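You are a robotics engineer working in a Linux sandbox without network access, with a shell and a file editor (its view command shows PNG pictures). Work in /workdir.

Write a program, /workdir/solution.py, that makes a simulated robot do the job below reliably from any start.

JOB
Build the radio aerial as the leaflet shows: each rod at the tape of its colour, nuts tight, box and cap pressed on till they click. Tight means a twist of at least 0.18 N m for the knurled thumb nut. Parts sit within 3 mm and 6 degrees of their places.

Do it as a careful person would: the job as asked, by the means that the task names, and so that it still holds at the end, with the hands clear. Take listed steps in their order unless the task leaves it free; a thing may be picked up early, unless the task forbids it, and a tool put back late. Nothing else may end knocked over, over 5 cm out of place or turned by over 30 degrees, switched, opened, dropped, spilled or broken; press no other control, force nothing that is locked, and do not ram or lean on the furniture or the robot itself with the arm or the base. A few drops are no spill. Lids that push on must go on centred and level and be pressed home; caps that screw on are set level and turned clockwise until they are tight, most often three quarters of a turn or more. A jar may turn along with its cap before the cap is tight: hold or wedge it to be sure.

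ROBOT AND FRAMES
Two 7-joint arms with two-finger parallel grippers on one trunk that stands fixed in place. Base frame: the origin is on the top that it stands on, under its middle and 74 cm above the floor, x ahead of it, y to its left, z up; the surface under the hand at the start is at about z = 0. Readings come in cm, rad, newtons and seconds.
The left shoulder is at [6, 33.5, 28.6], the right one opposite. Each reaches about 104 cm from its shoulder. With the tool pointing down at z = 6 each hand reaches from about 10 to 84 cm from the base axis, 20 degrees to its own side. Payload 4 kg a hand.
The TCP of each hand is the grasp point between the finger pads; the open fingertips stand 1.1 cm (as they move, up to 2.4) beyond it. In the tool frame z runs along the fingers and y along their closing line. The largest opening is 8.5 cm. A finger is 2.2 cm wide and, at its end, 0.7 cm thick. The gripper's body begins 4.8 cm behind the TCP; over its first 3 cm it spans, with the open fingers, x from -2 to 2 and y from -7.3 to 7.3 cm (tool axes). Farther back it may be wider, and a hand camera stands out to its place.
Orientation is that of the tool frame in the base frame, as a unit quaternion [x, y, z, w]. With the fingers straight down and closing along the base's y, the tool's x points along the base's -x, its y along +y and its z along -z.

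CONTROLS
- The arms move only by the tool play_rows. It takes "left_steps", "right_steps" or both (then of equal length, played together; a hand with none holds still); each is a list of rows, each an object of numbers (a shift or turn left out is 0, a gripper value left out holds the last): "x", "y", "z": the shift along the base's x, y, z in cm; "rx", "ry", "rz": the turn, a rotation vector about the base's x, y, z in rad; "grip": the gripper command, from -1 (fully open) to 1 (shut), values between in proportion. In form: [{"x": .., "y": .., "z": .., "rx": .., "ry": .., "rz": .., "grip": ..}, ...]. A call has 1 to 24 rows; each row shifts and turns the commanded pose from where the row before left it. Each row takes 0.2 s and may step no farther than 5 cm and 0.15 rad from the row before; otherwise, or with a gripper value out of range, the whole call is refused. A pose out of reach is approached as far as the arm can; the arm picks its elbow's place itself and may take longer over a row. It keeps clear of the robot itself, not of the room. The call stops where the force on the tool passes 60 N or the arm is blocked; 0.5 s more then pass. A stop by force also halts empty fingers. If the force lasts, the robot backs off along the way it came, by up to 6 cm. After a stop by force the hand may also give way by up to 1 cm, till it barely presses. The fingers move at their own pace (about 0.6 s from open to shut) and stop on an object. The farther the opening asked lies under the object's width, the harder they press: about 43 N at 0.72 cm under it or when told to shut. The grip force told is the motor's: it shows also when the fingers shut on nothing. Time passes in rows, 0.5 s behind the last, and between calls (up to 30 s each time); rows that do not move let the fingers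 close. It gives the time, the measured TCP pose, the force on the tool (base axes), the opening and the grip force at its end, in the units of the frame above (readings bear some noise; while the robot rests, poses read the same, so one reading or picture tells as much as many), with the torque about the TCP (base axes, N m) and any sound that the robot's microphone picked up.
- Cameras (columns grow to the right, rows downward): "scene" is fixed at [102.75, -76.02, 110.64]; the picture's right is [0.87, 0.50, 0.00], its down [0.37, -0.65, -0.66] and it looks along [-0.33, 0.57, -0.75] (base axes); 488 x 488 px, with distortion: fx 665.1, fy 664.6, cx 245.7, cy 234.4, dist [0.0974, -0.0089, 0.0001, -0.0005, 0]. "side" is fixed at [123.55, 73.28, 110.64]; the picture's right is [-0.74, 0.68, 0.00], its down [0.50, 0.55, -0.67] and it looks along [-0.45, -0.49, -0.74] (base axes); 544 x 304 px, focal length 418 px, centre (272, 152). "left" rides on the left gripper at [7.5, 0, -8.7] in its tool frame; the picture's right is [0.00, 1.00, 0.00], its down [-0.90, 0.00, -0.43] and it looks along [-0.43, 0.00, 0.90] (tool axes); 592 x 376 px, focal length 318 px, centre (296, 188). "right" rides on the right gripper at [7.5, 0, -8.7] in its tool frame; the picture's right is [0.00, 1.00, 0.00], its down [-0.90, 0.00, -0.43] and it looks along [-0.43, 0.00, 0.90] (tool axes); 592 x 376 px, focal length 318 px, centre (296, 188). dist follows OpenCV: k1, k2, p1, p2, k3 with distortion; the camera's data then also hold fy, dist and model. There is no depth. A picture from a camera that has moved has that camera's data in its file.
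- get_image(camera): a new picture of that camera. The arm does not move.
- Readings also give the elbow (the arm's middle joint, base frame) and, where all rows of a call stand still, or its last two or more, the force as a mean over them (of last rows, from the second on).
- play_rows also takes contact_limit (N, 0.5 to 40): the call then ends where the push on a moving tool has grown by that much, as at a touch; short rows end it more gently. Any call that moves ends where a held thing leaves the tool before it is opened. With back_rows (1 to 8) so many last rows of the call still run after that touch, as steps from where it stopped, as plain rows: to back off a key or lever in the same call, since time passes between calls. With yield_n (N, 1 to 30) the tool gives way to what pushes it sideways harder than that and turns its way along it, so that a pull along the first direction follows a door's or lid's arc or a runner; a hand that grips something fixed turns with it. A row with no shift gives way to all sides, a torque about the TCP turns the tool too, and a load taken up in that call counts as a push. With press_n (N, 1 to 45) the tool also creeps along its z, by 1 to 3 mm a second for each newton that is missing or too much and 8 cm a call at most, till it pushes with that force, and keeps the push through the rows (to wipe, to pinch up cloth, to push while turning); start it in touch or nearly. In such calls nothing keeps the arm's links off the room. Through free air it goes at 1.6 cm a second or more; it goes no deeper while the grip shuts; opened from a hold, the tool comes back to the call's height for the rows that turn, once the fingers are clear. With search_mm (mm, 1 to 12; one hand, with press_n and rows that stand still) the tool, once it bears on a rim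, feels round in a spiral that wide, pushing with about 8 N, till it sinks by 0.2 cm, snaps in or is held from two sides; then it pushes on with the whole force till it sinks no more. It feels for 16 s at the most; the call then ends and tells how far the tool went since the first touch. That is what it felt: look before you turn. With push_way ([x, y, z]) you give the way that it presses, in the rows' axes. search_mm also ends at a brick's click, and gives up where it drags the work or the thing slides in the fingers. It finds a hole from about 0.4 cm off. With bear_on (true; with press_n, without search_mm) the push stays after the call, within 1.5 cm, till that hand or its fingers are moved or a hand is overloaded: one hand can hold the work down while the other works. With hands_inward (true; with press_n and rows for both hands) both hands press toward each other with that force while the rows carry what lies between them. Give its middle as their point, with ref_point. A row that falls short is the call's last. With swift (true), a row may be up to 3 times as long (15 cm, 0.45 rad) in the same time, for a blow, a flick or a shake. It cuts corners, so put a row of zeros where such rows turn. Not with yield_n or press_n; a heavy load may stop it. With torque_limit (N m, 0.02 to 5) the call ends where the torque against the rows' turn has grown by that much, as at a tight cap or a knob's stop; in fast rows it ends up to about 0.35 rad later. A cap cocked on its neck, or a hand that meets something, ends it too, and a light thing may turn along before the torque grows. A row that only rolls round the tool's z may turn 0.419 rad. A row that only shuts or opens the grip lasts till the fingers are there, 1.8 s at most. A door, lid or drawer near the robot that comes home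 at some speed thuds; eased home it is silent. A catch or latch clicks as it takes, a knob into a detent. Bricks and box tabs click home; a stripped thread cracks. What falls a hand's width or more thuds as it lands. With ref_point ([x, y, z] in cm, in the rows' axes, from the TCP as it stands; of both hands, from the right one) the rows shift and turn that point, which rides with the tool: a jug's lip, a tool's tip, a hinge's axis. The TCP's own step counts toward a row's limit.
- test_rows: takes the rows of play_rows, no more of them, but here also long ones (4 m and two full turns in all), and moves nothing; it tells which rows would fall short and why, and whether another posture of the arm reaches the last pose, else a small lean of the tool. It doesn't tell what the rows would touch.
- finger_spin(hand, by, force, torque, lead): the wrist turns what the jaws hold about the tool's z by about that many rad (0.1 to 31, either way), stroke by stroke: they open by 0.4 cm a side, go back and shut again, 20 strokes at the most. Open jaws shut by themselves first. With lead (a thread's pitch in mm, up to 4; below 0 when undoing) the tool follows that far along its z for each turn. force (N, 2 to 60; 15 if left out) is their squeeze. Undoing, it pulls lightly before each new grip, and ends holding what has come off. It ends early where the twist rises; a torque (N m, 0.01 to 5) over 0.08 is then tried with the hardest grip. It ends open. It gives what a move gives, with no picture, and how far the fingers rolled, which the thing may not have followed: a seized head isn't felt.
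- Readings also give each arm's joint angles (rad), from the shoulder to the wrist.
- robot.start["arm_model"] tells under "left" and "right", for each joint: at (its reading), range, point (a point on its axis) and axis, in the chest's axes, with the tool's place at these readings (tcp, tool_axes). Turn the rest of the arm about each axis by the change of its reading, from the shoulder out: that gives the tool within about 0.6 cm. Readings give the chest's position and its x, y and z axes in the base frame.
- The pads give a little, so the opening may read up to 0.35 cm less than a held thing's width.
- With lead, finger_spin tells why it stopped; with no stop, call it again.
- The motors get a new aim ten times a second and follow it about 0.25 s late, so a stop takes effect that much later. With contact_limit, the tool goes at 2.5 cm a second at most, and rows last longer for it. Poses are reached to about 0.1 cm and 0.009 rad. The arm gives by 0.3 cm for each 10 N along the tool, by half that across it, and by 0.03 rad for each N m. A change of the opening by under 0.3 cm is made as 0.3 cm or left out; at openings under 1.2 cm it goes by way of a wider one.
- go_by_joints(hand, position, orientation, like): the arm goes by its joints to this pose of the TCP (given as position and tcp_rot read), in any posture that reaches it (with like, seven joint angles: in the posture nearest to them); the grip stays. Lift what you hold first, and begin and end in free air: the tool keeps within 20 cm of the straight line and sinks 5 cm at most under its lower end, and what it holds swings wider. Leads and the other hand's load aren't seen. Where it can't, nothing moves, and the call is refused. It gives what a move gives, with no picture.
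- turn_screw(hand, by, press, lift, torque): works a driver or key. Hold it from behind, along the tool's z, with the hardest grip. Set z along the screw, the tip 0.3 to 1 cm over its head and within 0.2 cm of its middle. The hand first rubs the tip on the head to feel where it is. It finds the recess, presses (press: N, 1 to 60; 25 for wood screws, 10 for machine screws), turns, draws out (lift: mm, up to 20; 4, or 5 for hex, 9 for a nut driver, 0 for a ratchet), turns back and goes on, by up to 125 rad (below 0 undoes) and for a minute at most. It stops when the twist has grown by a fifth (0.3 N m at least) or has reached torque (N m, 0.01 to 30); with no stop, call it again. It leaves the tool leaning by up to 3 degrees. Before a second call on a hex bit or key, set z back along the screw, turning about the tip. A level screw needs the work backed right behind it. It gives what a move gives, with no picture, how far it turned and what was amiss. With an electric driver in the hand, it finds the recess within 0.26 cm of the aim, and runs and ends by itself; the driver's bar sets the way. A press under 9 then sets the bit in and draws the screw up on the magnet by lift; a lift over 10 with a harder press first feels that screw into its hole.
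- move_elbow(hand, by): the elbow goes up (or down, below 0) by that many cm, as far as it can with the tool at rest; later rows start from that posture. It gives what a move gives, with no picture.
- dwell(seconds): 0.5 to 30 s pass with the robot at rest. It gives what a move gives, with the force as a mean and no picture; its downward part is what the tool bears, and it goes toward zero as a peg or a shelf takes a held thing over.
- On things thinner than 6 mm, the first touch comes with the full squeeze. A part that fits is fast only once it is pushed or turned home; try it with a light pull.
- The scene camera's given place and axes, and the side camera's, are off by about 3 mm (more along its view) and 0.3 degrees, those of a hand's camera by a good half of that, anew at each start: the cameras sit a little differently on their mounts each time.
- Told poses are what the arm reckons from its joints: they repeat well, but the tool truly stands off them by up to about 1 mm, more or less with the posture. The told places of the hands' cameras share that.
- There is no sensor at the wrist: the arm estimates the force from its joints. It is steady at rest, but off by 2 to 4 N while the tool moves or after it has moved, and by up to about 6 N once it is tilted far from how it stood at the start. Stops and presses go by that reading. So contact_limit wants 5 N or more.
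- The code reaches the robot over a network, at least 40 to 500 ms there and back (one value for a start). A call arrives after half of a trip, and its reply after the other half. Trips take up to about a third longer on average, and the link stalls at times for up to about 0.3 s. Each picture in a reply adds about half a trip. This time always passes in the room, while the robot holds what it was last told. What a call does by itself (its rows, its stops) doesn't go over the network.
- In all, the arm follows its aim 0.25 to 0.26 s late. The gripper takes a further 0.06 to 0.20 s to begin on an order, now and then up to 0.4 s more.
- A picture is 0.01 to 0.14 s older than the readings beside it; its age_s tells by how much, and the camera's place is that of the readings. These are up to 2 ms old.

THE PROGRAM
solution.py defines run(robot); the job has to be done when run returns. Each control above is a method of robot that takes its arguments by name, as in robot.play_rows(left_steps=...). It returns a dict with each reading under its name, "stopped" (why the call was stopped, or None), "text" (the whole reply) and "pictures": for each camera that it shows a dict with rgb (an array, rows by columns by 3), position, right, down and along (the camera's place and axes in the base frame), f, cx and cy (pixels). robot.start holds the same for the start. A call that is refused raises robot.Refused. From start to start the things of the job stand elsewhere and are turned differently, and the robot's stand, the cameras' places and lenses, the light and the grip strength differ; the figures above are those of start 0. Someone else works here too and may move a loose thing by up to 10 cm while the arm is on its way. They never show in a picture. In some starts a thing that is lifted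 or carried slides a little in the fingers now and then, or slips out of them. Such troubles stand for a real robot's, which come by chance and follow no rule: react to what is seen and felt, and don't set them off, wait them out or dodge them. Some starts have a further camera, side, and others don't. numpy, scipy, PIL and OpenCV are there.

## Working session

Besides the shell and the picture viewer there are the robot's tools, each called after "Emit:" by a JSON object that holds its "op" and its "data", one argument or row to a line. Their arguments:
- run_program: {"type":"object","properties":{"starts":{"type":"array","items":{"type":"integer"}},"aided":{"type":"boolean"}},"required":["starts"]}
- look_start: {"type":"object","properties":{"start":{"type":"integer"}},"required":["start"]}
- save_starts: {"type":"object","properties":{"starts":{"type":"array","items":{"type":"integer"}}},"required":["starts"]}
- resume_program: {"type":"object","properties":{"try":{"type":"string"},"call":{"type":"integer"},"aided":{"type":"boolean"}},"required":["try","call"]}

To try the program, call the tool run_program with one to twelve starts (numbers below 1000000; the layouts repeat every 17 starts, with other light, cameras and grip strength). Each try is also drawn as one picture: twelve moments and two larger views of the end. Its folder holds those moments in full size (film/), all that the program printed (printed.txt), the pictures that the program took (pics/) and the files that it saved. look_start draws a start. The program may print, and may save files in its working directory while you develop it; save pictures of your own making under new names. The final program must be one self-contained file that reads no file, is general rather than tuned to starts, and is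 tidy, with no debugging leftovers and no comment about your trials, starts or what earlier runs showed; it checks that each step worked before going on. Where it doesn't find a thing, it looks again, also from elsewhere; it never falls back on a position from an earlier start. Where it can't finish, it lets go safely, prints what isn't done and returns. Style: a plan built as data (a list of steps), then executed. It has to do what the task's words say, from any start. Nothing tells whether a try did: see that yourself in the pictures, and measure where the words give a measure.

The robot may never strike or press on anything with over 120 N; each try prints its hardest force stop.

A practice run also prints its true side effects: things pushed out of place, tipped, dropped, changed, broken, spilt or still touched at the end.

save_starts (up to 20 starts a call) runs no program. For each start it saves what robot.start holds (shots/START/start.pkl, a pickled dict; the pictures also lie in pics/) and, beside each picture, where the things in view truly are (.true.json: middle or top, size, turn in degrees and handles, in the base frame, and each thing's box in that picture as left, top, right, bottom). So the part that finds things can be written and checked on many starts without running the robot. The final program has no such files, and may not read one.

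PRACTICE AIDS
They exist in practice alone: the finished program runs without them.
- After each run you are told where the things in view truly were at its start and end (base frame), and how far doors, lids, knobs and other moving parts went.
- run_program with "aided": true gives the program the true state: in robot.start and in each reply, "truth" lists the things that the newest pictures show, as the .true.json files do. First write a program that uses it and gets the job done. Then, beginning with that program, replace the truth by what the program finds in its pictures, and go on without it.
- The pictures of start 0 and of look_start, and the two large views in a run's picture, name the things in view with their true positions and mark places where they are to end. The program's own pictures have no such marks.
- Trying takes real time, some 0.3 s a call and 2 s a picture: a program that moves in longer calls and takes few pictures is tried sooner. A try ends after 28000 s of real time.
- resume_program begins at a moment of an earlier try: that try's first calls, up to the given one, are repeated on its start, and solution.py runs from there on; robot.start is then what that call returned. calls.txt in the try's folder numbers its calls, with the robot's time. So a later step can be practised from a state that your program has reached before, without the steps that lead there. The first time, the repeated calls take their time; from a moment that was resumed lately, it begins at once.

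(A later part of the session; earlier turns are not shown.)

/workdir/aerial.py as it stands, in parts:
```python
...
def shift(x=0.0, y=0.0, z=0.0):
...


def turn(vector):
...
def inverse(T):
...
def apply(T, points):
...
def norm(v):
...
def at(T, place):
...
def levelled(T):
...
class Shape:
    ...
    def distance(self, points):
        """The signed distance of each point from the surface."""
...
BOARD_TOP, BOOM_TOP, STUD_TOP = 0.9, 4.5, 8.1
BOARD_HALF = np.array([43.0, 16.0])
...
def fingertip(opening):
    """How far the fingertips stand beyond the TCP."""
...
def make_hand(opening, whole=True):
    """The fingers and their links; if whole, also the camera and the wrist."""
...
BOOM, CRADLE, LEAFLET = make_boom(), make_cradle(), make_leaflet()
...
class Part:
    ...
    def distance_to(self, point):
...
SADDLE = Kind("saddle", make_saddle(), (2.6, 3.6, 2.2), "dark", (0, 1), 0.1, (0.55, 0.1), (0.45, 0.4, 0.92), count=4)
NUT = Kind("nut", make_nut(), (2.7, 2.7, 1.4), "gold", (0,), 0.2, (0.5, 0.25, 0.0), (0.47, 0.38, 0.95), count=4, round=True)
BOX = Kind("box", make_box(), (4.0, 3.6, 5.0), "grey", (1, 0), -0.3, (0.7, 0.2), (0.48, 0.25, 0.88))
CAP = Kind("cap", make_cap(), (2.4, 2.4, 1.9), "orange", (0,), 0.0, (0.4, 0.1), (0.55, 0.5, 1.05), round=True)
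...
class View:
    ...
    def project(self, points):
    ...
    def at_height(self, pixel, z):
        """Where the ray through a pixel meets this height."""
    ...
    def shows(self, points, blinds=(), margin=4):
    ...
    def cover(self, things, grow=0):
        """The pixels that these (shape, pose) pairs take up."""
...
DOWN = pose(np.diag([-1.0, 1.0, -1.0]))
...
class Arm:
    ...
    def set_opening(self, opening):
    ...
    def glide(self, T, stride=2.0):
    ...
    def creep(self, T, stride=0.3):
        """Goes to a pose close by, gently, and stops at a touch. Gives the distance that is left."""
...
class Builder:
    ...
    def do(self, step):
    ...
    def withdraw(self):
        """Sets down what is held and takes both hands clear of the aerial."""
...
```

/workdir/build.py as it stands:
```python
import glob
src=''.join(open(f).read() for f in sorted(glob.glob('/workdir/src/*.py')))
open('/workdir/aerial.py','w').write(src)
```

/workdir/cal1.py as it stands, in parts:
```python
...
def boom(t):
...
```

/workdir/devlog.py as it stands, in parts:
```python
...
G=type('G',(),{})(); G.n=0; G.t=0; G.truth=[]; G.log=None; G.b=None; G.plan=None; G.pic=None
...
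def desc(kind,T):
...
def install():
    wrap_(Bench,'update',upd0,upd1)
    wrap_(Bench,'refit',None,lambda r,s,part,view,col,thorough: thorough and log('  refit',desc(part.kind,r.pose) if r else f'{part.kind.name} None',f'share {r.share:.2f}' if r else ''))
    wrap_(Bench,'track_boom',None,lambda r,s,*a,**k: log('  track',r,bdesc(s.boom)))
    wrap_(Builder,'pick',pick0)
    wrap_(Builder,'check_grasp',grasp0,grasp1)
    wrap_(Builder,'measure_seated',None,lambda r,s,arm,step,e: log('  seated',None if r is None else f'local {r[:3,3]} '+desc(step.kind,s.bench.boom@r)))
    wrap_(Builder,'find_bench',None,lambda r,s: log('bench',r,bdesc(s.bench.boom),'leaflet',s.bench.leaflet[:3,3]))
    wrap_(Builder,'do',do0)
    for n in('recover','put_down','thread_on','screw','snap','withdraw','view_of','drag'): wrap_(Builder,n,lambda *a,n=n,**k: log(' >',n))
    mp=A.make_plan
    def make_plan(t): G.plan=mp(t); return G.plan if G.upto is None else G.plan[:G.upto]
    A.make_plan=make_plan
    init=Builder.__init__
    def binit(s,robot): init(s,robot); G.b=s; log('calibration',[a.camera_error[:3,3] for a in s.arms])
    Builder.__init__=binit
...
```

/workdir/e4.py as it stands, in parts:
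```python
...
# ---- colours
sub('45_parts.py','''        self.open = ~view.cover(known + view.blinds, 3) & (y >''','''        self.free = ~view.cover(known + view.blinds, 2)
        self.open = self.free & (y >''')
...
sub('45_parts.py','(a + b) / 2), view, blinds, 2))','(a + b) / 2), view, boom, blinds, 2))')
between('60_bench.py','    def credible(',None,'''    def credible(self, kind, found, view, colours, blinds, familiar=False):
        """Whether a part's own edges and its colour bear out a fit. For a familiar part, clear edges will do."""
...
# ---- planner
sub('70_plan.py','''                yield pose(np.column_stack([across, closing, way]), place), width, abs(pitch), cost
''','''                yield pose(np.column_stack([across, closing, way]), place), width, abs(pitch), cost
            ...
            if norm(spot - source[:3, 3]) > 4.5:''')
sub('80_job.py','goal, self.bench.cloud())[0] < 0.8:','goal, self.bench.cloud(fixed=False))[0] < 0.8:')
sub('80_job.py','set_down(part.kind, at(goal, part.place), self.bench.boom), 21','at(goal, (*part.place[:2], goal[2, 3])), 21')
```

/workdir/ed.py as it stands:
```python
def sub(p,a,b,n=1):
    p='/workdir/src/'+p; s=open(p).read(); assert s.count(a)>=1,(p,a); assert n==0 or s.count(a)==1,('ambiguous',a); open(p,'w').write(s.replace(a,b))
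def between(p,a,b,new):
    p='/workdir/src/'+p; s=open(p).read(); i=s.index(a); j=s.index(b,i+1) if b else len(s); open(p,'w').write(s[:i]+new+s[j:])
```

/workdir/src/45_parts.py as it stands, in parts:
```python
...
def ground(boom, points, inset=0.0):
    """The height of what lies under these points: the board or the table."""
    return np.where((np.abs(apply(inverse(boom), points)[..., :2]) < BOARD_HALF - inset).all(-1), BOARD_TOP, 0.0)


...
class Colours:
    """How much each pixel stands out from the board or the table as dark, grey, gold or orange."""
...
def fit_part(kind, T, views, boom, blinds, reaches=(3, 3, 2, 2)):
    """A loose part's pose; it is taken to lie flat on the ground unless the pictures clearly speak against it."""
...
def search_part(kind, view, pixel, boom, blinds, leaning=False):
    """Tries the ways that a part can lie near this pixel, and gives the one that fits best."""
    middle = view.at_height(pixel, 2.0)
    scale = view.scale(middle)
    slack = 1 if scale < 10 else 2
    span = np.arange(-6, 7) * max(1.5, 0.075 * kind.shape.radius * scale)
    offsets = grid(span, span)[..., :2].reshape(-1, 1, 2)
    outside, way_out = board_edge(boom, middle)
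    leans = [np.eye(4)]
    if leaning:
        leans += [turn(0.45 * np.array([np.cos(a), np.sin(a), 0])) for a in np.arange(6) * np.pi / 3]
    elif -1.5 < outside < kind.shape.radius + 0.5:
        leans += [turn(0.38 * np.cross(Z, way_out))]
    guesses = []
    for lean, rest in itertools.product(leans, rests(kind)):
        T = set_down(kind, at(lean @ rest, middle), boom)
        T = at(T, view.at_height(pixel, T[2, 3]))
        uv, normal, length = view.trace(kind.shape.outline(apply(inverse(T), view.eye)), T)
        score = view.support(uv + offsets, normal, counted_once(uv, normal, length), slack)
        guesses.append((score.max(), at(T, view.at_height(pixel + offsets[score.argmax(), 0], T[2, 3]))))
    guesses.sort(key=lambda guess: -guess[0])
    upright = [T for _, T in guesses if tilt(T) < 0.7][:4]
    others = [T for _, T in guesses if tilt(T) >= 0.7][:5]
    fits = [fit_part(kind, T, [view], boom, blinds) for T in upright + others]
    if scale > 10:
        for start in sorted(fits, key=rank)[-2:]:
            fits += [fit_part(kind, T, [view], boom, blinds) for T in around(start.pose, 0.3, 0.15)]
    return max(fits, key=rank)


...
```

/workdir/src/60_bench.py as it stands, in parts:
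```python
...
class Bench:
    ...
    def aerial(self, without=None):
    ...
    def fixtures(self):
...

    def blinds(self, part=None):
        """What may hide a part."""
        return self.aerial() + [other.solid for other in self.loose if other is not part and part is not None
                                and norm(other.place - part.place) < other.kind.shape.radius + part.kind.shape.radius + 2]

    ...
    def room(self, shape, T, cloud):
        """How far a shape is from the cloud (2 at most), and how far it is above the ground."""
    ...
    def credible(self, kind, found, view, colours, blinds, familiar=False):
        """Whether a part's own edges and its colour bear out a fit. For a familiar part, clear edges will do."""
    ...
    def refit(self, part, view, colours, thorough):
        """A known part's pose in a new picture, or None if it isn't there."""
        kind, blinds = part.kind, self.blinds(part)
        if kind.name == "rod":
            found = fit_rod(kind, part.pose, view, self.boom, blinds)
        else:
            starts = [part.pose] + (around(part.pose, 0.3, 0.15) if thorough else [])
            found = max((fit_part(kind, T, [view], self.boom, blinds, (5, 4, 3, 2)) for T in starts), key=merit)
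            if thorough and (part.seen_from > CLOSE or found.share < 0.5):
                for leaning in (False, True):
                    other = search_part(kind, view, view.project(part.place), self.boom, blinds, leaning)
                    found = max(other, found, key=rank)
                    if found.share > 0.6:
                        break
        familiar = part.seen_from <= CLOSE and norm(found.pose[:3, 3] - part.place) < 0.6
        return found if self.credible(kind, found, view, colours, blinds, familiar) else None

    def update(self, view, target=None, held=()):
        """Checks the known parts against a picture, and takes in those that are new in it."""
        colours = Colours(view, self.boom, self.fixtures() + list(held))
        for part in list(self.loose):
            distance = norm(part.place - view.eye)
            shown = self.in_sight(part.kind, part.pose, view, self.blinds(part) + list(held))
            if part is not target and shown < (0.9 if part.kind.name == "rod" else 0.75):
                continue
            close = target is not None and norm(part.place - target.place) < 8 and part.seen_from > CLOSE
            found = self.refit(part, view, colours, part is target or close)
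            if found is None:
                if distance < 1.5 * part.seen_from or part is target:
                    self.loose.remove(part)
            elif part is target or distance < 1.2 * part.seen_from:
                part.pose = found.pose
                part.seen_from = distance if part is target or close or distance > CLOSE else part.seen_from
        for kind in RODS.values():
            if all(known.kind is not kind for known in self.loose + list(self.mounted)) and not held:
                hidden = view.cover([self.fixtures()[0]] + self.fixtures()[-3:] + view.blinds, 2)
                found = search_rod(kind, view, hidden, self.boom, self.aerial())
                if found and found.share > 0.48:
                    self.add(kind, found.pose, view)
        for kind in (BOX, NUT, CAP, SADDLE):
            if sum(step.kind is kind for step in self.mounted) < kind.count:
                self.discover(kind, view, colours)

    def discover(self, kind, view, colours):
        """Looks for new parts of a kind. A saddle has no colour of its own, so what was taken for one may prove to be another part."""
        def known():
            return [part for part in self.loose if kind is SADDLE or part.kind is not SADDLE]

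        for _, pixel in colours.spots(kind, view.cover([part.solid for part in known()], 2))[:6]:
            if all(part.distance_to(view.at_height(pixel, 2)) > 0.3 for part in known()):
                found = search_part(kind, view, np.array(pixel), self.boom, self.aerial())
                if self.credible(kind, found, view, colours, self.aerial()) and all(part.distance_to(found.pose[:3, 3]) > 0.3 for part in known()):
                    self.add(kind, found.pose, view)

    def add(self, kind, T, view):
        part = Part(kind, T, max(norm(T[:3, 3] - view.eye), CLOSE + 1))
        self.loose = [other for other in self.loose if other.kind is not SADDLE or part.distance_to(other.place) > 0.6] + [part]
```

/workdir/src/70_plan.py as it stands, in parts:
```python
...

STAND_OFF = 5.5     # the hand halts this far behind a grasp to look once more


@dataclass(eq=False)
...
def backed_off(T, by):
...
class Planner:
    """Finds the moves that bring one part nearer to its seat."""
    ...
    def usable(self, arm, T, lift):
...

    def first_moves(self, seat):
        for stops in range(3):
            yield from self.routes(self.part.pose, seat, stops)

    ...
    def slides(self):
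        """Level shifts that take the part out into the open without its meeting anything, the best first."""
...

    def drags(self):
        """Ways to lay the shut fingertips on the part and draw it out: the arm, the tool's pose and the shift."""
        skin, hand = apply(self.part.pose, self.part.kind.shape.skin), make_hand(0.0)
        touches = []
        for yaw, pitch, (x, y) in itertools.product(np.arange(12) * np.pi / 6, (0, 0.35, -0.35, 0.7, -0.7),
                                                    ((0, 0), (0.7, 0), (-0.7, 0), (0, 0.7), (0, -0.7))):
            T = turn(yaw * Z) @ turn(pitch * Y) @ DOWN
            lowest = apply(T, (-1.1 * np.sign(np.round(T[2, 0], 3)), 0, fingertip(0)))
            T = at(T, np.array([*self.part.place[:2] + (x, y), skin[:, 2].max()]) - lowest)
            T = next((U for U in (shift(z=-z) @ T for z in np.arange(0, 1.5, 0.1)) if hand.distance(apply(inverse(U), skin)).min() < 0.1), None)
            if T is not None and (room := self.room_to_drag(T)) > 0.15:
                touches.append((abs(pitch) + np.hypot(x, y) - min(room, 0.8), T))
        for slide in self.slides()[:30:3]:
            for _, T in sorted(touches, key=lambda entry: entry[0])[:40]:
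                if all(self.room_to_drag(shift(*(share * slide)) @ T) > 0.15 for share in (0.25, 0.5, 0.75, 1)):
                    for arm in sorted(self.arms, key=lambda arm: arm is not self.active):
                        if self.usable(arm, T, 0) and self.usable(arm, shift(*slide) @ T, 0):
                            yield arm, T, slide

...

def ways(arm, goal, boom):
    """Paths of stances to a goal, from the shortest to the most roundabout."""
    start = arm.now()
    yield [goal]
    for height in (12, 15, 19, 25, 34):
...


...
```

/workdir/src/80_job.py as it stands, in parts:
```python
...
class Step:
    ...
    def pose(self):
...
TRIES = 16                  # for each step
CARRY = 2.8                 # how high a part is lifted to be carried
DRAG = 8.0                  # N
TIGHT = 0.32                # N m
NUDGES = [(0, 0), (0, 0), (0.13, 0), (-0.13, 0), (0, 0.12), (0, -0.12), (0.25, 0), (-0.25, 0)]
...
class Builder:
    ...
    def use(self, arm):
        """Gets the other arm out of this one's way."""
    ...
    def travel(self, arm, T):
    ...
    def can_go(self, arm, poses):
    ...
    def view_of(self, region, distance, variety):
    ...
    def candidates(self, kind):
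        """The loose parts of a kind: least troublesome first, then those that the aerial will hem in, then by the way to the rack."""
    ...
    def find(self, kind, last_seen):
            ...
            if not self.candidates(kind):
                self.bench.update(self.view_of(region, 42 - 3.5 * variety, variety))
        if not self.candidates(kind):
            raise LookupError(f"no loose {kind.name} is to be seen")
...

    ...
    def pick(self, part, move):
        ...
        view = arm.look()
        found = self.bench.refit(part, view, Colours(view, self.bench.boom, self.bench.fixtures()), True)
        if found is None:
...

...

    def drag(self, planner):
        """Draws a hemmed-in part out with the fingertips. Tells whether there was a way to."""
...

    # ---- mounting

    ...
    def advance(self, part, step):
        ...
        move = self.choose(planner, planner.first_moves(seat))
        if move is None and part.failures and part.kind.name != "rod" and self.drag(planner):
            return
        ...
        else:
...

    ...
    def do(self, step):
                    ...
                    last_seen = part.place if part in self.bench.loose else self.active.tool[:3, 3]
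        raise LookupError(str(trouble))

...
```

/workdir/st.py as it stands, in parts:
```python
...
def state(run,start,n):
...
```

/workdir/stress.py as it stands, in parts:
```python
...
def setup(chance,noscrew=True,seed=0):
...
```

```bash
cd /workdir && cat > e.py <<'E'
from ed import *
between('70_plan.py','    def drags(self):','def ways(arm','''    def pushes(self):
        """Ways to set the shut fingers down behind the part and push it out: the arm, the tool's pose and the shift."""
        skin, hand = apply(self.part.pose, self.part.kind.shape.skin), make_hand(0.0)
        heights = np.linspace(skin[:, 2].min() + 0.45, skin[:, 2].max() - 0.7, 3)
        leans = [np.zeros(3)] + [amount * axis for amount in (0.3, -0.3, 0.6, -0.6) for axis in (X, Y)]
        arms = sorted(self.arms, key=lambda arm: arm is not self.active)

        def coming_in(T):
            return [backed_off(T, back) for back in (0, 1.5, 3, STAND_OFF)]

        def behind(T, way):
            starts = (shift(*(-back * way)) @ T for back in np.arange(1, 5, 0.25))
            return next((U for U in starts if all(hand.distance(apply(inverse(V), skin)).min() > 0.25 for V in coming_in(U))), None)

        for slide in self.slides()[:60:2]:
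            for height, lean, twist in itertools.product(heights, leans, np.arange(4) * np.pi / 2):
                T = turn(np.arctan2(slide[1], slide[0]) * Z) @ turn(lean) @ turn(twist * Z) @ DOWN
                T = behind(backed_off(at(T, (*self.part.place[:2], height)), fingertip(0)), slide / norm(slide))
                if T is None:
                    continue
                path = coming_in(T) + [shift(*(share * slide)) @ T for share in (0.2, 0.4, 0.6, 0.8)] + coming_in(shift(*slide) @ T)
                arm = next((arm for arm in arms if self.usable(arm, T, 0) and self.usable(arm, shift(*slide) @ T, 0)), None)
                if arm and all(min(self.bench.room(hand, U, self.cloud)) > 0.2 for U in path):
                    yield arm, T, slide
                    break


''')
sub('70_plan.py','''    def first_moves(self, seat):
        for stops in range(3):
''','''    def is_covered(self):
        """Whether the part lies under the aerial, so that it can't be lifted."""
        cloud = np.vstack([apply(T, shape.skin) for shape, T in self.bench.aerial()])
        rooms = [self.bench.room(self.part.kind.shape, shift(z=z) @ self.part.pose, cloud)[0] for z in np.linspace(0, CARRY, 6)]
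        return min(rooms) < min(rooms[0], 0) - 0.2

    def first_moves(self, seat):
        for stops in range(0 if self.is_covered() and self.slides() else 3):
''')
sub('70_plan.py','''STAND_OFF = 5.5     # the hand halts this far behind a grasp to look once more
''','''STAND_OFF = 5.5     # the hand halts this far behind a grasp to look once more
CARRY = 2.8         # how high a part is lifted to be carried
''')
sub('80_job.py','''CARRY = 2.8                 # how high a part is lifted to be carried
DRAG = 8.0                  # N
''','')
between('80_job.py','    def drag(self, planner):','    # ---- mounting','''    def push(self, planner):
        """Pushes a hemmed-in part out into the open. Tells whether there was a way to."""
        pushes = list(itertools.islice(planner.pushes(), 1 + planner.part.failures))
        for arm, T, slide in reversed(pushes):
            self.use(arm)
            arm.set_opening(0)
            if self.can_go(arm, [backed_off(T, STAND_OFF), T, shift(*slide) @ T]):
                self.travel(arm, backed_off(T, STAND_OFF))
                if arm.creep(T, 0.3) < 0.8:
                    arm.creep(shift(*slide) @ T, 0.25)
                    planner.part.pose = shift(*(arm.tool - T)[:2, 3]) @ planner.part.pose
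                arm.glide(backed_off(arm.tool, 4.5))
                return True
        return False

''')
sub('80_job.py','''part.kind.name != "rod" and self.drag(planner)''','''self.push(planner)''')
sub('80_job.py','''        raise LookupError(str(trouble))''','''        raise LookupError(str(trouble or f"the {step.kind.name} does not get nearer to its place"))''')
# parts on top of the boom
sub('45_parts.py','''    return np.where((np.abs(apply(inverse(boom), points)[..., :2]) < BOARD_HALF - inset).all(-1), BOARD_TOP, 0.0)''',
'''    return boom[2, 3] + BOARD_TOP * (np.abs(apply(inverse(boom), points)[..., :2]) < BOARD_HALF - inset).all(-1)''')
sub('45_parts.py','''    middle = view.at_height(pixel, 2.0)
''','''    middle = view.at_height(pixel, boom[2, 3] + 2)
''')
sub('60_bench.py','''    def blinds(self, part=None):''','''    def footing(self, on_top):
        """The frame that tells the ground under a part: for one on top of the boom, it is raised that high."""
        return shift(z=(BOOM_TOP - BOARD_TOP) * on_top) @ levelled(self.boom)

    def blinds(self, part=None):''')
sub('60_bench.py','''        kind, blinds = part.kind, self.blinds(part)
        if kind.name == "rod":''','''        kind, blinds, footing = part.kind, self.blinds(part), self.footing(part.place[2] > BOOM_TOP + 0.4)
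        if kind.name == "rod":''')
sub('60_bench.py','''fit_part(kind, T, [view], self.boom, blinds, (5, 4, 3, 2))''','''fit_part(kind, T, [view], footing, blinds, (5, 4, 3, 2))''')
sub('60_bench.py','''view.project(part.place), self.boom, blinds, leaning)''','''view.project(part.place), footing, blinds, leaning)''')
between('60_bench.py','    def discover(','    def add(','''    def discover(self, kind, view, colours, on_top=False):
        """Looks for new parts of a kind. A saddle has no colour of its own, so what was taken for one may prove to be another part."""
        def known():
            return [part for part in self.loose if kind is SADDLE or part.kind is not SADDLE]

        footing = self.footing(on_top)
        spots = [(pixel, view.at_height(pixel, footing[2, 3] + 2)) for _, pixel in colours.spots(kind, view.cover([part.solid for part in known()], 2))]
        spots = [(pixel, place) for pixel, place in spots if not on_top or BOOM.distance(apply(inverse(self.boom), [place]))[0] < 1.8]
        for pixel, place in spots[:6]:
            if all(part.distance_to(place) > 0.3 for part in known()):
                found = search_part(kind, view, np.array(pixel), footing, self.aerial(), leaning=on_top)
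                if self.credible(kind, found, view, colours, self.aerial()) and all(part.distance_to(found.pose[:3, 3]) > 0.3 for part in known()):
                    self.add(kind, found.pose, view)

    def colours(self, view, held=(), on_top=False):
        """The picture's colours, without what is known to be there; the boom is left in where a part may lie on it."""
        return Colours(view, self.boom, [thing for thing in self.fixtures() if not (on_top and thing[0] is BOOM)] + list(held))

''')
sub('60_bench.py','''        colours = Colours(view, self.boom, self.fixtures() + list(held))
        for part in list(self.loose):
            distance''','''        colours = self.colours(view, held)
        for part in list(self.loose):
            distance''')
sub('60_bench.py','''        familiar = part.seen_from''','''        if footing[2, 3] > 0:
            colours = self.colours(view, on_top=True)
        familiar = part.seen_from''')
sub('80_job.py','''Colours(view, self.bench.boom, self.bench.fixtures()), True)''','''self.bench.colours(view), True)''')
sub('80_job.py','''                self.bench.update(self.view_of(region, 42 - 3.5 * variety, variety))
''','''                view = self.view_of(region, 42 - 3.5 * variety, variety)
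                self.bench.update(view)
                if variety and kind.name != "rod" and not self.candidates(kind):
                    self.bench.discover(kind, view, self.bench.colours(view, on_top=True), on_top=True)
''')
E
python3 e.py && python3 build.py && sed -i "s/'view_of','drag'/'view_of','push'/" devlog.py
cat > t6.py <<'E'
from rp import *
for run,s,n,k in [(23,44,147,SADDLE),(19,45,420,BOX)]:
    b,arm,v=state(run,s,n); b.bench.cradle=levelled(b.bench.boom); p=[p for p in b.bench.loose if p.kind is k][0]
    t=time.time(); pl=Planner(b.bench,b.arms,b.active,p); print(desc(k,p.pose),pl.is_covered(),len(pl.slides()))
    for a,T,sl in itertools.islice(pl.pushes(),5): print(a.name,T[:3,3],T[:3,2],sl,round(time.time()-t,1))
    print(time.time()-t)
ims=[]
for n in sorted(int(os.path.basename(f)[:4]) for f in glob.glob('runs/019_start43/st/*_look.pkl')):
    if 521<n<583:
        b,arm,v=state(19,43,n); b.bench.cradle=levelled(b.bench.boom); out=[]
        for k in (NUT,SADDLE,BOX,CAP):
            old=list(b.bench.loose); b.bench.discover(k,v,b.bench.colours(v,on_top=True),True); out+=[desc(k,p.pose) for p in b.bench.loose if p not in old]; b.bench.loose=old
        print(n,v.shows(np.array([[58.6,13.1,6.5]]))[0],round(norm(v.eye-(58.6,13.1,6))),out)
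E
python3 t6.py
```

```text
saddle [54.031 -0.233  2.197] yaw -74 tilt 90  (err [ 0.031 -0.033 -0.003] true yaw 52.0 tilt 90) False 59
left [52.662 -2.733  4.073] [ 0.565 -0.    -0.825] [0. 5. 0.] 20.0
left [52.662 -2.733  4.073] [ 0.565 -0.    -0.825] [0. 8. 0.] 21.2
left [52.662 -2.733  4.073] [ 0.565 -0.    -0.825] [0. 9. 0.] 21.6
22.40974187850952
box [51.918 -5.753  2.981] yaw -82 tilt 124  (err [-0.082 -0.053 -0.019] true yaw 98.0 tilt 123) False 12
right [55.194 -6.335  7.478] [-0.113 -0.273 -0.955] [-6.467  2.679  0.   ] 5.6
5.624013185501099
525 False 42 []
528 True 37 []
531 False 32 []
534 False 45 []
537 True 40 ['nut [58.496 12.972  5.702] yaw -178 tilt 59  (err [-0.104 -0.128 -0.298] true yaw -17.0 tilt 129)', 'nut [58.677  9.181  5.814] yaw -4 tilt 78  (err [ 0.777 -1.919 -1.786] true yaw 134.0 tilt 0)', 'saddle [58.931 15.184  6.494] yaw -147 tilt 114  (err [1.031 4.184 1.694] true yaw 89.0 tilt 0)', 'cap [58.755  4.061  5.915] yaw 161 tilt 69  (err [-0.945 24.461  4.015] true yaw -175.0 tilt 0)']
540 False 40 []
543 True 34 ['saddle [58.356 18.629  6.697] yaw -88 tilt 87  (err [ 0.356 -4.471  1.897] true yaw 90.0 tilt 0)']
546 False 42 []
549 False 52 []
552 True 37 ['nut [58.548 13.145  5.94 ] yaw -9 tilt 116  (err [-0.052  0.045 -0.06 ] true yaw -17.0 tilt 129)', 'saddle [59.1   14.327  6.751] yaw 94 tilt 113  (err [1.2   3.327 1.951] true yaw 89.0 tilt 0)', 'saddle [59.115 17.377  6.426] yaw -144 tilt 109  (err [ 1.115 -5.723  1.626] true yaw 90.0 tilt 0)']
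555 False 40 []
558 True 36 ['saddle [57.225 15.522  6.39 ] yaw -24 tilt 116  (err [-0.675  4.522  1.59 ] true yaw 89.0 tilt 0)']
561 False 33 []
564 False 53 []
567 True 29 ['nut [58.61  13.166  5.914] yaw 1 tilt 126  (err [ 0.01   0.066 -0.086] true yaw -17.0 tilt 129)', 'saddle [58.332  6.514  6.427] yaw -37 tilt 108  (err [ 0.432 -4.486  1.627] true yaw 89.0 tilt 0)']
571 False 49 []
574 True 29 []
577 False 40 []
580 False 36 []
```

```bash
cd /workdir && cat > e.py <<'E'
from ed import *
sub('80_job.py','''                view = self.view_of(region, 42 - 3.5 * variety, variety)
                self.bench.update(view)
                if variety and kind.name != "rod" and not self.candidates(kind):
                    self.bench.discover(kind, view, self.bench.colours(view, on_top=True), on_top=True)
''','''                self.bench.update(self.view_of(region, 42 - 3.5 * variety, variety))
        for variety in range(3):
            for along in (-13, 0, 13) if kind.name != "rod" and not self.candidates(kind) else ():
                view = self.view_of(((along, 0), (8, 3)), 27, variety)
                self.bench.discover(kind, view, self.bench.colours(view, on_top=True), on_top=True)
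''')
E
python3 e.py && python3 build.py && ./mk "resume='/workdir/runs/019_start44/st/0142_step.pkl',upto=4"
```

```text
(no output)
```

Emit:
{"op": "resume_program", "data": {
  "try": "019_start44",
  "call": 142,
  "aided": true
}}

```text
start 44: the program ran to its end; ended at 514 s after 68 calls; force stops 0; side effects: none; picture: runs/024_start44/film.png
truly, at the start (base frame, cm): rod saddle middle [53.4, -15.0, 2.0], turned -89.0 degrees; red-tipped rod middle [58.0, 43.0, 2.6], turned 90.0 degrees; rod saddle middle [76.4, -16.1, 1.3], turned 157.0 degrees; yellow-tipped rod middle [58.0, 33.4, 2.6], turned 90.0 degrees; rod saddle middle [52.9, 5.4, 2.0], turned -90.0 degrees; green-tipped rod middle [58.0, 47.8, 2.6], turned 90.0 degrees; rod saddle middle [50.5, 11.3, 2.0], turned 132.0 degrees; blue-tipped rod middle [58.0, 38.2, 2.6], turned 90.0 degrees; knurled thumb nut middle [75.0, -27.3, 0.9], turned 96.0 degrees; knurled thumb nut middle [63.6, -23.1, 1.6], turned 176.0 degrees; knurled thumb nut middle [59.0, -24.3, 1.6], turned -107.0 degrees; knurled thumb nut middle [44.6, -21.8, 1.6], turned 90.0 degrees; feed box middle [50.3, -34.4, 2.7], turned 12.0 degrees; weather cap middle [61.3, -34.2, 1.9], turned 55.0 degrees; aerial leaflet middle [28.7, 16.7, 13.3], turned 91.0 degrees; aerial boom middle [58.0, 8.0, 5.3], turned 90.0 degrees
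truly, at the end (base frame, cm): rod saddle middle [57.9, 0.9, 4.8], turned -90.0 degrees; red-tipped rod middle [58.0, 43.0, 2.6], turned 90.0 degrees; rod saddle middle [57.9, -8.9, 4.8], turned 90.0 degrees; yellow-tipped rod middle [58.0, 33.4, 2.6], turned 90.0 degrees; rod saddle middle [58.0, 24.9, 4.8], turned -91.0 degrees; green-tipped rod middle [58.0, 47.8, 2.6], turned 90.0 degrees; rod saddle middle [58.0, 13.0, 4.8], turned 90.0 degrees; blue-tipped rod middle [58.0, 38.2, 2.6], turned 90.0 degrees; knurled thumb nut middle [75.0, -27.3, 0.9], turned 96.0 degrees; knurled thumb nut middle [63.6, -23.1, 1.6], turned 176.0 degrees; knurled thumb nut middle [59.0, -24.3, 1.6], turned -107.0 degrees; knurled thumb nut middle [44.6, -21.8, 1.6], turned 90.0 degrees; feed box middle [50.3, -34.4, 2.7], turned 12.0 degrees; weather cap middle [61.3, -34.2, 1.9], turned 55.0 degrees; jar of marmalade middle [9.0, 55.0, 17.0], turned -10.0 degrees
```

```bash
cd /workdir && ./L 24 44 142 400 | grep -v "grasp moved\|track" | cut -c1-150 | head -50; ./mk "resume='/workdir/runs/019_start45/st/0373_step.pkl'"; ./L 19 45 373 400 | cut -c1-150
```

```text
 142    0.0 calibration [array([0.02, 0.01, 0.07]), array([ 0.19, -0.08,  0.11])]
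 142    0.0 ==== STEP saddle at the blue tape cpu 1
 147  306.3   refit saddle [54.05 -0.25  2.19] yaw 158 tilt 90  (err [ 0.05 -0.05 -0.01] true yaw 52.0 tilt 90) share 0.78
 147  306.3  > push
 159  370.5   refit saddle [54.04  7.74  2.2 ] yaw 46 tilt 90  (err [-0.06  0.04  0.  ] true yaw 84.0 tilt 90) share 0.72
 159  370.5   ~ moved saddle [54.04  7.74  2.2 ] yaw 46 tilt 90  (err [-0.06  0.04  0.  ] true yaw 84.0 tilt 90)
 159  370.5  > push
 172  436.6   refit saddle [50.98  0.42  2.2 ] yaw -27 tilt 90  (err [-0.12  0.02 -0.  ] true yaw 50.0 tilt 90) share 0.69
 172  436.6   ~ moved saddle [50.98  0.42  2.2 ] yaw -27 tilt 90  (err [-0.12  0.02 -0.  ] true yaw 50.0 tilt 90)
 173  436.6 pick left to [48.07  6.98  1.99] saddle [50.98  0.42  2.2 ] yaw -27 tilt 90  (err [-0.12  0.02 -0.  ] true yaw 50.0 tilt 90) lean 30/60 op
 176  445.6   refit saddle [50.96  0.53  2.19] yaw 83 tilt 90  (err [-0.14  0.13 -0.01] true yaw 50.0 tilt 90) share 0.65
 180  454.1  > put_down
 190  474.1   refit saddle [48.02  7.03  1.98] yaw -90 tilt 0  (err [-0.08  0.03 -0.02] true yaw -90.0 tilt 0) share 0.84
 191  474.1 pick left final saddle [48.02  7.03  1.98] yaw -90 tilt 0  (err [-0.08  0.03 -0.02] true yaw -90.0 tilt 0) lean 0/0 open 4.2 width 2.6
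 194  479.3   refit saddle [48.03  7.02  1.99] yaw -90 tilt 0  (err [-0.07  0.02 -0.01] true yaw -90.0 tilt 0) share 0.78
 198  487.6  > thread_on
 208  507.3   seated local [16.95 -0.01  4.8 ] saddle [57.95 24.91  4.8 ] yaw -91 tilt 0  (err [-0.05  0.01 -0.  ] true yaw -91.0 tilt 0)
 208  507.3  > withdraw
 208  507.3  > recover
 210  513.6 END cpu 70
 373  678.0  > screw
 373  678.0 ==== STEP feed box cpu 106
 378  685.0   refit box [ 52.92 -31.58   3.39] yaw 90 tilt 0  (err [-0.08 -0.08 -0.01] true yaw 90.0 tilt 0) share 0.79
 378  685.0   refit cap [ 58.01 -32.62   1.81] yaw 1 tilt 0  (err [-0.09 -0.12 -0.09] true yaw 169.0 tilt 0) share 0.90
 379  685.0 pick right final box [ 52.92 -31.58   3.39] yaw 90 tilt 0  (err [-0.08 -0.08 -0.01] true yaw 90.0 tilt 0) lean 0/0 open 5.6 width 4.0
 382  693.0   refit box [ 52.91 -31.57   3.36] yaw 90 tilt 0  (err [-0.09 -0.07 -0.04] true yaw 90.0 tilt 0) share 0.69
 386  701.4  > thread_on
 386  701.4 DROP box 15 of 24
 387  705.9 TROUBLE the box slipped out of the fingers @ check_hold < follow < travel
 387  705.9  > recover
 387  705.9  > view_of
 391  709.6   + new box [52.14 -5.71  3.59] yaw 98 tilt 7  (err [ 0.14 -0.01  0.59] true yaw 98.0 tilt 123)
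 394  713.3   refit box None 
 394  713.3   - gone box [52.14 -5.71  3.59] yaw 98 tilt 7  (err [ 0.14 -0.01  0.59] true yaw 98.0 tilt 123)
 394  713.3 TROUBLE the box is not where it was @ inspect < advance < do
 394  713.3  > recover
 394  713.3  > view_of
 397  720.4   + new box [51.5  -5.71  2.87] yaw -83 tilt 95  (err [-0.5  -0.01 -0.13] true yaw 98.0 tilt 123)
 400  724.0   refit box None 
 400  724.0   - gone box [51.5  -5.71  2.87] yaw -83 tilt 95  (err [-0.5  -0.01 -0.13] true yaw 98.0 tilt 123)
 400  724.0 TROUBLE the box is not where it was @ inspect < advance < do
 400  724.0  > recover
 400  724.0  > view_of
```

```bash
cd /workdir && cat > go.py <<'E'
from devlog import *
def cont(count):
    def then(b,st):
        name,pic=st['pic']; pic['rgb']=cv2.imdecode(pic['rgb'],1)
        for step in [s for s in G.plan if s not in b.bench.mounted][:count]: b.do(step)
        b.withdraw()
    return then
E
./mk "resume='/workdir/runs/019_start45/st/0391_look.pkl',then=go.cont(1)" go
```

```text
(no output)
```

Emit:
{"op": "resume_program", "data": {
  "try": "019_start45",
  "call": 391,
  "aided": true
}}

```text
start 45: the program ran to its end; ended at 1073 s after 76 calls; force stops 0; side effects: none; picture: runs/025_start45/film.png
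truly, at the start (base frame, cm): rod saddle middle [64.4, -13.1, 2.0], turned 31.0 degrees; red-tipped rod middle [58.0, 43.0, 2.6], turned 90.0 degrees; rod saddle middle [53.2, -8.6, 2.0], turned 33.0 degrees; yellow-tipped rod middle [58.0, 33.4, 2.6], turned 90.0 degrees; rod saddle middle [73.3, -9.7, 2.0], turned -158.0 degrees; green-tipped rod middle [58.0, 47.8, 2.6], turned 90.0 degrees; rod saddle middle [35.4, -19.5, 1.1], turned -113.0 degrees; blue-tipped rod middle [58.0, 38.2, 2.6], turned 90.0 degrees; knurled thumb nut middle [73.4, -26.9, 1.6], turned 10.0 degrees; knurled thumb nut middle [62.7, -20.2, 1.6], turned 108.0 degrees; knurled thumb nut middle [56.0, -22.1, 1.6], turned 156.0 degrees; knurled thumb nut middle [51.3, -14.1, 1.6], turned -135.0 degrees; feed box middle [53.0, -31.5, 3.4], turned 90.0 degrees; weather cap middle [58.1, -32.5, 1.9], turned 169.0 degrees; aerial leaflet middle [30.4, 13.0, 13.3], turned 90.0 degrees; aerial boom middle [58.0, 8.0, 5.3], turned 90.0 degrees
truly, at the end (base frame, cm): rod saddle middle [58.0, 13.1, 4.8], turned 90.0 degrees; red-tipped rod middle [58.0, -9.0, 5.8], turned 93.0 degrees; rod saddle middle [58.0, -9.0, 4.8], turned 92.0 degrees; yellow-tipped rod middle [58.0, 1.1, 5.8], turned 90.0 degrees; rod saddle middle [58.0, 25.0, 4.8], turned -90.0 degrees; green-tipped rod middle [58.0, 13.1, 5.8], turned 90.0 degrees; rod saddle middle [58.0, 1.1, 4.8], turned -90.0 degrees; blue-tipped rod middle [58.0, 25.1, 5.8], turned 90.0 degrees; knurled thumb nut middle [58.0, -8.9, 7.6], turned 12.0 degrees; knurled thumb nut middle [58.0, 13.1, 7.6], turned 107.0 degrees; knurled thumb nut middle [58.0, 1.1, 7.6], turned 153.0 degrees; knurled thumb nut middle [58.0, 25.1, 7.6], turned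 -138.0 degrees; feed box middle [52.5, -5.8, 2.7], turned 100.0 degrees; weather cap middle [58.1, -32.5, 1.9], turned 169.0 degrees; aerial boom middle [58.0, 8.1, 5.3], turned 90.0 degrees; aerial board middle [58.0, 8.0, 2.1], turned 90.0 degrees
Traceback (most recent call last):
  File "/workdir/devlog.py", line 109, in run
    if then: then(b,st)
             ~~~~^^^^^^
  File "/workdir/go.py", line 5, in then
    for step in [s for s in G.plan if s not in b.bench.mounted][:count]: b.do(step)
                                                                         ~~~~^^^^^^
  File "/workdir/devlog.py", line 61, in g
    r=f(*a,**k)
  File "/workdir/aerial.py", line 1956, in do
    raise LookupError(str(trouble or f"the {step.kind.name} does not get nearer to its place"))
LookupError: no hand can take the box
```

```bash
cd /workdir && ./L 25 45 391 700 | grep -v "grasp moved\|track\|recover" | cut -c1-150 | head -60; ./mk "resume='/workdir/runs/019_start43/st/0525_look.pkl',then=go.cont(1)" go
```

```text
 391    0.0 calibration [array([ 0.13, -0.06, -0.33]), array([-0.02,  0.28, -0.1 ])]
 391    0.0 ==== STEP feed box cpu 1
 391    0.0  > view_of
 396  717.8  > view_of
 399  722.0   + new box [52.   -5.68  2.96] yaw -82 tilt 123  (err [ 0.    0.02 -0.04] true yaw 98.0 tilt 123)
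 402  726.0   refit box [52.03 -5.64  2.96] yaw -82 tilt 124  (err [ 0.03  0.06 -0.04] true yaw 98.0 tilt 123) share 0.72
 402  726.0 TROUBLE no hand can take the box @ advance < do < g
 406  738.7   refit box [52.01 -5.64  2.96] yaw -82 tilt 124  (err [ 0.01  0.06 -0.04] true yaw 98.0 tilt 123) share 0.74
 406  738.7  > push
 416  768.6   refit box [51.99 -5.63  2.96] yaw -82 tilt 120  (err [-0.01  0.07 -0.04] true yaw 98.0 tilt 119) share 0.62
 416  768.6   ~ moved box [51.99 -5.63  2.96] yaw -82 tilt 120  (err [-0.01  0.07 -0.04] true yaw 98.0 tilt 119)
 416  768.6   + new cap [39.78 -9.1   1.3 ] yaw 18 tilt 80  (err [-18.32  23.4   -0.6 ] true yaw 169.0 tilt 0)
 416  768.6  > push
 426  799.7   refit box None 
 426  799.7   - gone box [49.47 -4.48  2.96] yaw -82 tilt 120  (err [-3.03  1.32  0.26] true yaw 100.0 tilt 90)
 426  799.7   + new box [52.45 -5.7   2.66] yaw -80 tilt 90  (err [-0.05  0.1  -0.04] true yaw 100.0 tilt 90)
 426  799.7 TROUBLE the box is not where it was @ inspect < advance < do
 429  806.9   refit box [52.46 -5.7   2.68] yaw -80 tilt 90  (err [-0.04  0.1  -0.02] true yaw 100.0 tilt 90) share 0.72
 429  806.9 TROUBLE no hand can take the box @ advance < do < g
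 432  818.0   refit box [52.43 -5.67  2.67] yaw -80 tilt 90  (err [-0.07  0.13 -0.03] true yaw 100.0 tilt 90) share 0.71
 432  818.0   + new cap [41.45 -9.72  1.6 ] yaw 22 tilt 74  (err [-16.65  22.78  -0.3 ] true yaw 169.0 tilt 0)
 432  818.0  > push
 432  818.0 TROUBLE no hand can take the box @ advance < do < g
 435  842.4   refit box [52.49 -5.72  2.67] yaw -80 tilt 90  (err [-0.01  0.08 -0.03] true yaw 100.0 tilt 90) share 0.69
 435  842.4  > push
 435  842.4 TROUBLE no hand can take the box @ advance < do < g
 439  869.3   refit box [52.45 -5.68  2.67] yaw -80 tilt 90  (err [-0.05  0.12 -0.03] true yaw 100.0 tilt 90) share 0.68
 439  869.3  > push
 439  869.3 TROUBLE no hand can take the box @ advance < do < g
 442  893.5   refit box [52.51 -5.68  2.68] yaw -80 tilt 90  (err [ 0.01  0.12 -0.02] true yaw 100.0 tilt 90) share 0.66
 442  893.5  > push
 442  893.5 TROUBLE no hand can take the box @ advance < do < g
 446  917.5   refit box [52.46 -5.71  2.67] yaw -80 tilt 90  (err [-0.04  0.09 -0.03] true yaw 100.0 tilt 90) share 0.69
 446  917.5  > push
 446  917.5 TROUBLE no hand can take the box @ advance < do < g
 450  942.6   refit box [52.47 -5.7   2.67] yaw -80 tilt 90  (err [-0.03  0.1  -0.03] true yaw 100.0 tilt 90) share 0.64
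 450  942.6  > push
 450  942.6 TROUBLE no hand can take the box @ advance < do < g
 453  966.0   refit box [52.49 -5.72  2.68] yaw -80 tilt 90  (err [-0.01  0.08 -0.02] true yaw 100.0 tilt 90) share 0.72
 453  966.0  > push
 453  966.0 TROUBLE no hand can take the box @ advance < do < g
 457  994.1   refit box [52.45 -5.72  2.67] yaw -80 tilt 90  (err [-0.05  0.08 -0.03] true yaw 100.0 tilt 90) share 0.69
 457  994.1  > push
 457  994.1 TROUBLE no hand can take the box @ advance < do < g
 460 1017.8   refit box [52.46 -5.68  2.67] yaw -80 tilt 90  (err [-0.04  0.12 -0.03] true yaw 100.0 tilt 90) share 0.73
 460 1017.8  > push
 460 1017.8 TROUBLE no hand can take the box @ advance < do < g
 463 1044.2   refit box [52.45 -5.71  2.67] yaw -80 tilt 90  (err [-0.05  0.09 -0.03] true yaw 100.0 tilt 90) share 0.68
 463 1044.2  > push
 463 1044.2 TROUBLE no hand can take the box @ advance < do < g
 467 1072.4   refit box [52.48 -5.72  2.67] yaw -80 tilt 90  (err [-0.02  0.08 -0.03] true yaw 100.0 tilt 90) share 0.68
 467 1072.4  > push
 467 1072.4 TROUBLE no hand can take the box @ advance < do < g
 467 1072.4 CRASH Traceback (most recent call last):
 467 1072.4 END cpu 252
```

Emit:
{"op": "resume_program", "data": {
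  "try": "019_start43",
  "call": 525,
  "aided": true
}}

```text
start 43: the program ran to its end; ended at 1950 s after 555 calls; force stops 0; side effects: none; picture: runs/026_start43/film.png
truly, at the start (base frame, cm): rod saddle middle [71.8, -11.2, 2.0], turned 144.0 degrees; red-tipped rod middle [58.0, 53.0, 2.6], turned 90.0 degrees; rod saddle middle [73.5, -18.0, 2.0], turned 159.0 degrees; yellow-tipped rod middle [58.0, 43.4, 2.6], turned 90.0 degrees; rod saddle middle [74.7, 15.7, 1.8], turned 18.0 degrees; green-tipped rod middle [58.0, 57.8, 2.6], turned 90.0 degrees; rod saddle middle [49.4, 10.1, 2.0], turned -152.0 degrees; blue-tipped rod middle [58.0, 48.2, 2.6], turned 90.0 degrees; knurled thumb nut middle [68.6, -4.3, 1.6], turned -22.0 degrees; knurled thumb nut middle [58.0, -15.9, 1.6], turned 44.0 degrees; knurled thumb nut middle [56.5, -7.7, 1.6], turned 158.0 degrees; knurled thumb nut middle [47.4, -5.4, 1.6], turned 134.0 degrees; feed box middle [53.7, -21.6, 2.7], turned -138.0 degrees; weather cap middle [59.8, -20.4, 1.9], turned -175.0 degrees; aerial leaflet middle [27.9, 25.0, 13.3], turned 82.0 degrees; aerial boom middle [58.0, 18.0, 5.3], turned 90.0 degrees
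truly, at the end (base frame, cm): rod saddle middle [57.8, 1.1, 4.8], turned 90.0 degrees; red-tipped rod middle [57.8, 1.2, 5.8], turned -90.0 degrees; rod saddle middle [58.0, 23.2, 4.8], turned 89.0 degrees; yellow-tipped rod middle [57.9, 11.1, 5.8], turned 90.0 degrees; rod saddle middle [57.9, 11.0, 4.8], turned 90.0 degrees; green-tipped rod middle [57.9, 23.2, 5.8], turned 89.0 degrees; rod saddle middle [58.0, 35.1, 4.8], turned -90.0 degrees; blue-tipped rod middle [58.1, 35.0, 5.8], turned 90.0 degrees; knurled thumb nut middle [58.0, 23.1, 7.6], turned -18.0 degrees; knurled thumb nut middle [58.0, 35.1, 7.0], turned -153.0 degrees; knurled thumb nut middle [57.9, 1.1, 7.6], turned 162.0 degrees; knurled thumb nut middle [57.9, 11.1, 7.6], turned 134.0 degrees; feed box middle [53.6, -21.5, 2.7], turned -138.0 degrees; weather cap middle [59.7, -20.4, 1.9], turned -175.0 degrees; aerial leaflet middle [27.9, 25.0, 13.3], turned 82.0 degrees; jar of marmalade middle [9.0, 65.0, 17.0], turned -10.0 degrees
```

```bash
cd /workdir && ./L 26 43 525 900 | grep -v "grasp moved\|track\|recover\|view_of" | cut -c1-150 | head -60
```

```text
 525    0.0 calibration [array([-0.04, -0.15,  0.  ]), array([ 0.08,  0.04, -0.06])]
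 525    0.0 ==== STEP thumb nut on the blue rod cpu 1
 598 1045.1   refit nut None 
 598 1045.1   - gone nut [57.93  8.89  5.82] yaw -177 tilt 80  (err [ 0.03 -2.21 -1.78] true yaw 134.0 tilt 0)
 598 1045.1 TROUBLE the nut is not where it was @ inspect < advance < do
 684 1170.4   refit nut None 
 684 1170.4   - gone nut [57.94  8.88  5.82] yaw -177 tilt 81  (err [ 0.04 -2.22 -1.78] true yaw 134.0 tilt 0)
 684 1170.4 TROUBLE the nut is not where it was @ inspect < advance < do
 779 1308.6   refit nut None 
 779 1308.6   - gone nut [58.6  13.21  5.79] yaw 5 tilt 72  (err [-0.    0.11 -0.21] true yaw -17.0 tilt 129)
 779 1308.6 TROUBLE the nut is not where it was @ inspect < advance < do
 865 1432.8   refit nut None 
 865 1432.8   - gone nut [57.92  8.9   5.82] yaw -177 tilt 80  (err [ 0.02 -2.2  -1.78] true yaw 134.0 tilt 0)
 865 1432.8 TROUBLE the nut is not where it was @ inspect < advance < do
```

```bash
cd /workdir && cat > e.py <<'E'
from ed import *
between('70_plan.py','''        heights = np.linspace(skin''','def ways(arm','''        heights = np.linspace(skin[:, 2].min() + 0.45, skin[:, 2].max() - 0.5, 3)
        leans = [np.zeros(3)] + [amount * axis for amount in (0.3, -0.3, 0.6, -0.6) for axis in (X, Y)]
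        arms = sorted(self.arms, key=lambda arm: arm is not self.active)
        cloud = self.cloud[norm(self.cloud - self.part.place) < 22]

        def coming_in(T):
            return [backed_off(T, back) for back in (0, 1.5, 3, STAND_OFF)]

        def behind(T, way):
            starts = (shift(*(-back * way)) @ T for back in np.arange(1, 5, 0.25))
            return next((U for U in starts if all(hand.distance(apply(inverse(V), skin[::3])).min() > 0.25 for V in coming_in(U))), None)

        @lru_cache(maxsize=None)
        def starts(heading):
            found = []
            for aside, height, lean, twist in itertools.product((0, 0.8, -0.8), heights, leans, (0, np.pi / 2)):
                T = shift(*self.part.place[:2], height) @ turn(heading * Z) @ shift(y=aside) @ turn(lean) @ turn(twist * Z) @ DOWN
                T = behind(backed_off(T, fingertip(0)), turn(heading * Z)[:3, 0])
                if T is not None:
                    found += [U for U in (T, T @ turn(np.pi * Z)) if all(min(self.bench.room(hand, V, cloud)) > 0.2 for V in coming_in(U))]
            return found

        for slide in self.slides():
            for T in starts(round(np.arctan2(slide[1], slide[0]), 3)):
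                end = shift(*slide) @ T
                arm = next((arm for arm in arms if self.usable(arm, T, 0) and self.usable(arm, end, 0)), None)
                path = coming_in(end) + [shift(*(share * slide)) @ T for share in (0.2, 0.4, 0.6, 0.8)]
                if arm and all(min(self.bench.room(hand, U, self.cloud)) > 0.2 for U in path):
                    yield arm, T, slide
                    break


''')
E
python3 e.py && python3 build.py
cat > t6.py <<'E'
from rp import *
for run,s,n,k in [(23,44,147,SADDLE),(19,45,420,BOX),(25,45,467,BOX)]:
    b,arm,v=state(run,s,n); b.bench.cradle=levelled(b.bench.boom); p=[p for p in b.bench.loose if p.kind is k][0]
    t=time.time(); pl=Planner(b.bench,b.arms,b.active,p); print(desc(k,p.pose),pl.is_covered(),len(pl.slides()),np.array(pl.slides()[:12])[:,:2].round(1).tolist())
    for a,T,sl in itertools.islice(pl.pushes(),5): print(a.name,T[:3,3],T[:3,2],sl,round(time.time()-t,1))
    print(time.time()-t)
E
python3 t6.py
```

```text
saddle [54.031 -0.233  2.197] yaw -74 tilt 90  (err [ 0.031 -0.033 -0.003] true yaw 52.0 tilt 90) False 59 [[-4.6, 1.9], [-5.5, 2.3], [-6.0, 0.0], [-4.9, 4.9], [-6.5, 2.7], [-6.5, -2.7], [-7.0, 0.0], [-5.0, 0.0], [-4.2, 4.2], [-5.7, 5.7], [-5.5, -2.3], [-6.4, 6.4]]
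right [54.195  2.077  4.488] [ 0.209 -0.209 -0.955] [-6.364 -6.364  0.   ] 4.4
right [54.195  2.077  4.488] [ 0.209 -0.209 -0.955] [-5.657 -5.657  0.   ] 4.4
right [54.195  2.077  4.488] [ 0.209 -0.209 -0.955] [-7.071 -7.071  0.   ] 4.4
right [54.195  2.077  4.488] [ 0.209 -0.209 -0.955] [-4.95 -4.95  0.  ] 5.2
right [54.195  2.077  4.488] [ 0.209 -0.209 -0.955] [-4.243 -4.243  0.   ] 5.2
5.2061052322387695
box [51.918 -5.753  2.981] yaw -82 tilt 124  (err [-0.082 -0.053 -0.019] true yaw 98.0 tilt 123) False 12 [[-2.1, 2.1], [-4.6, 1.9], [-1.4, 1.4], [-3.7, 1.5], [-0.8, 1.8], [-2.8, 1.1], [-1.1, 2.8], [-1.8, 0.8], [-2.8, 2.8], [-5.5, 2.3], [-6.5, 2.7], [-7.4, 3.1]]
right [54.92  -6.997  7.787] [ 0.  0. -1.] [-4.619  1.913  0.   ] 1.9
right [54.92  -6.997  7.787] [ 0.  0. -1.] [-3.696  1.531  0.   ] 1.9
right [54.92  -6.997  7.787] [ 0.  0. -1.] [-2.772  1.148  0.   ] 2.7
right [54.92  -6.997  7.787] [ 0.  0. -1.] [-1.848  0.765  0.   ] 2.7
right [54.92  -6.997  7.787] [ 0.  0. -1.] [-5.543  2.296  0.   ] 2.7
2.729048728942871
box [52.45  -5.713  2.672] yaw -80 tilt 90  (err [-0.05   0.087 -0.028] true yaw 100.0 tilt 90) False 19 [[-3.8, -9.2], [-2.1, 2.1], [-4.6, 1.9], [-3.7, 1.5], [-1.4, 1.4], [-2.8, 1.1], [-3.4, -8.3], [-5.5, 2.3], [-1.8, 0.8], [-1.1, 2.8], [-2.8, 2.8], [-0.0, -10.0]]
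10.352562427520752
```

```bash
cd /workdir && cat > solution.py <<'E'
import os,sys
os.environ["OMP_NUM_THREADS"]=os.environ["OPENBLAS_NUM_THREADS"]="1"
sys.path.insert(0,"/workdir")
import devlog, stress
def run(robot):
    stress.setup(dict(saddle=0.35,rod=0.5,nut=0.5,box=0.6,cap=0.6)); devlog.run(robot)
E
cp solution.py stress_solution.py; timeout 200 python3 mock.py 0 5 2>&1 | tail -3
```

```text
5 cpu 11 robot 567 calls 291  |S r |S r |S r |S r |R l(15/0) |R l(15/0) |R l(15/0) |R l(15/0) |N r |N r |N l |N r |B r*(45/45) r |C r
```

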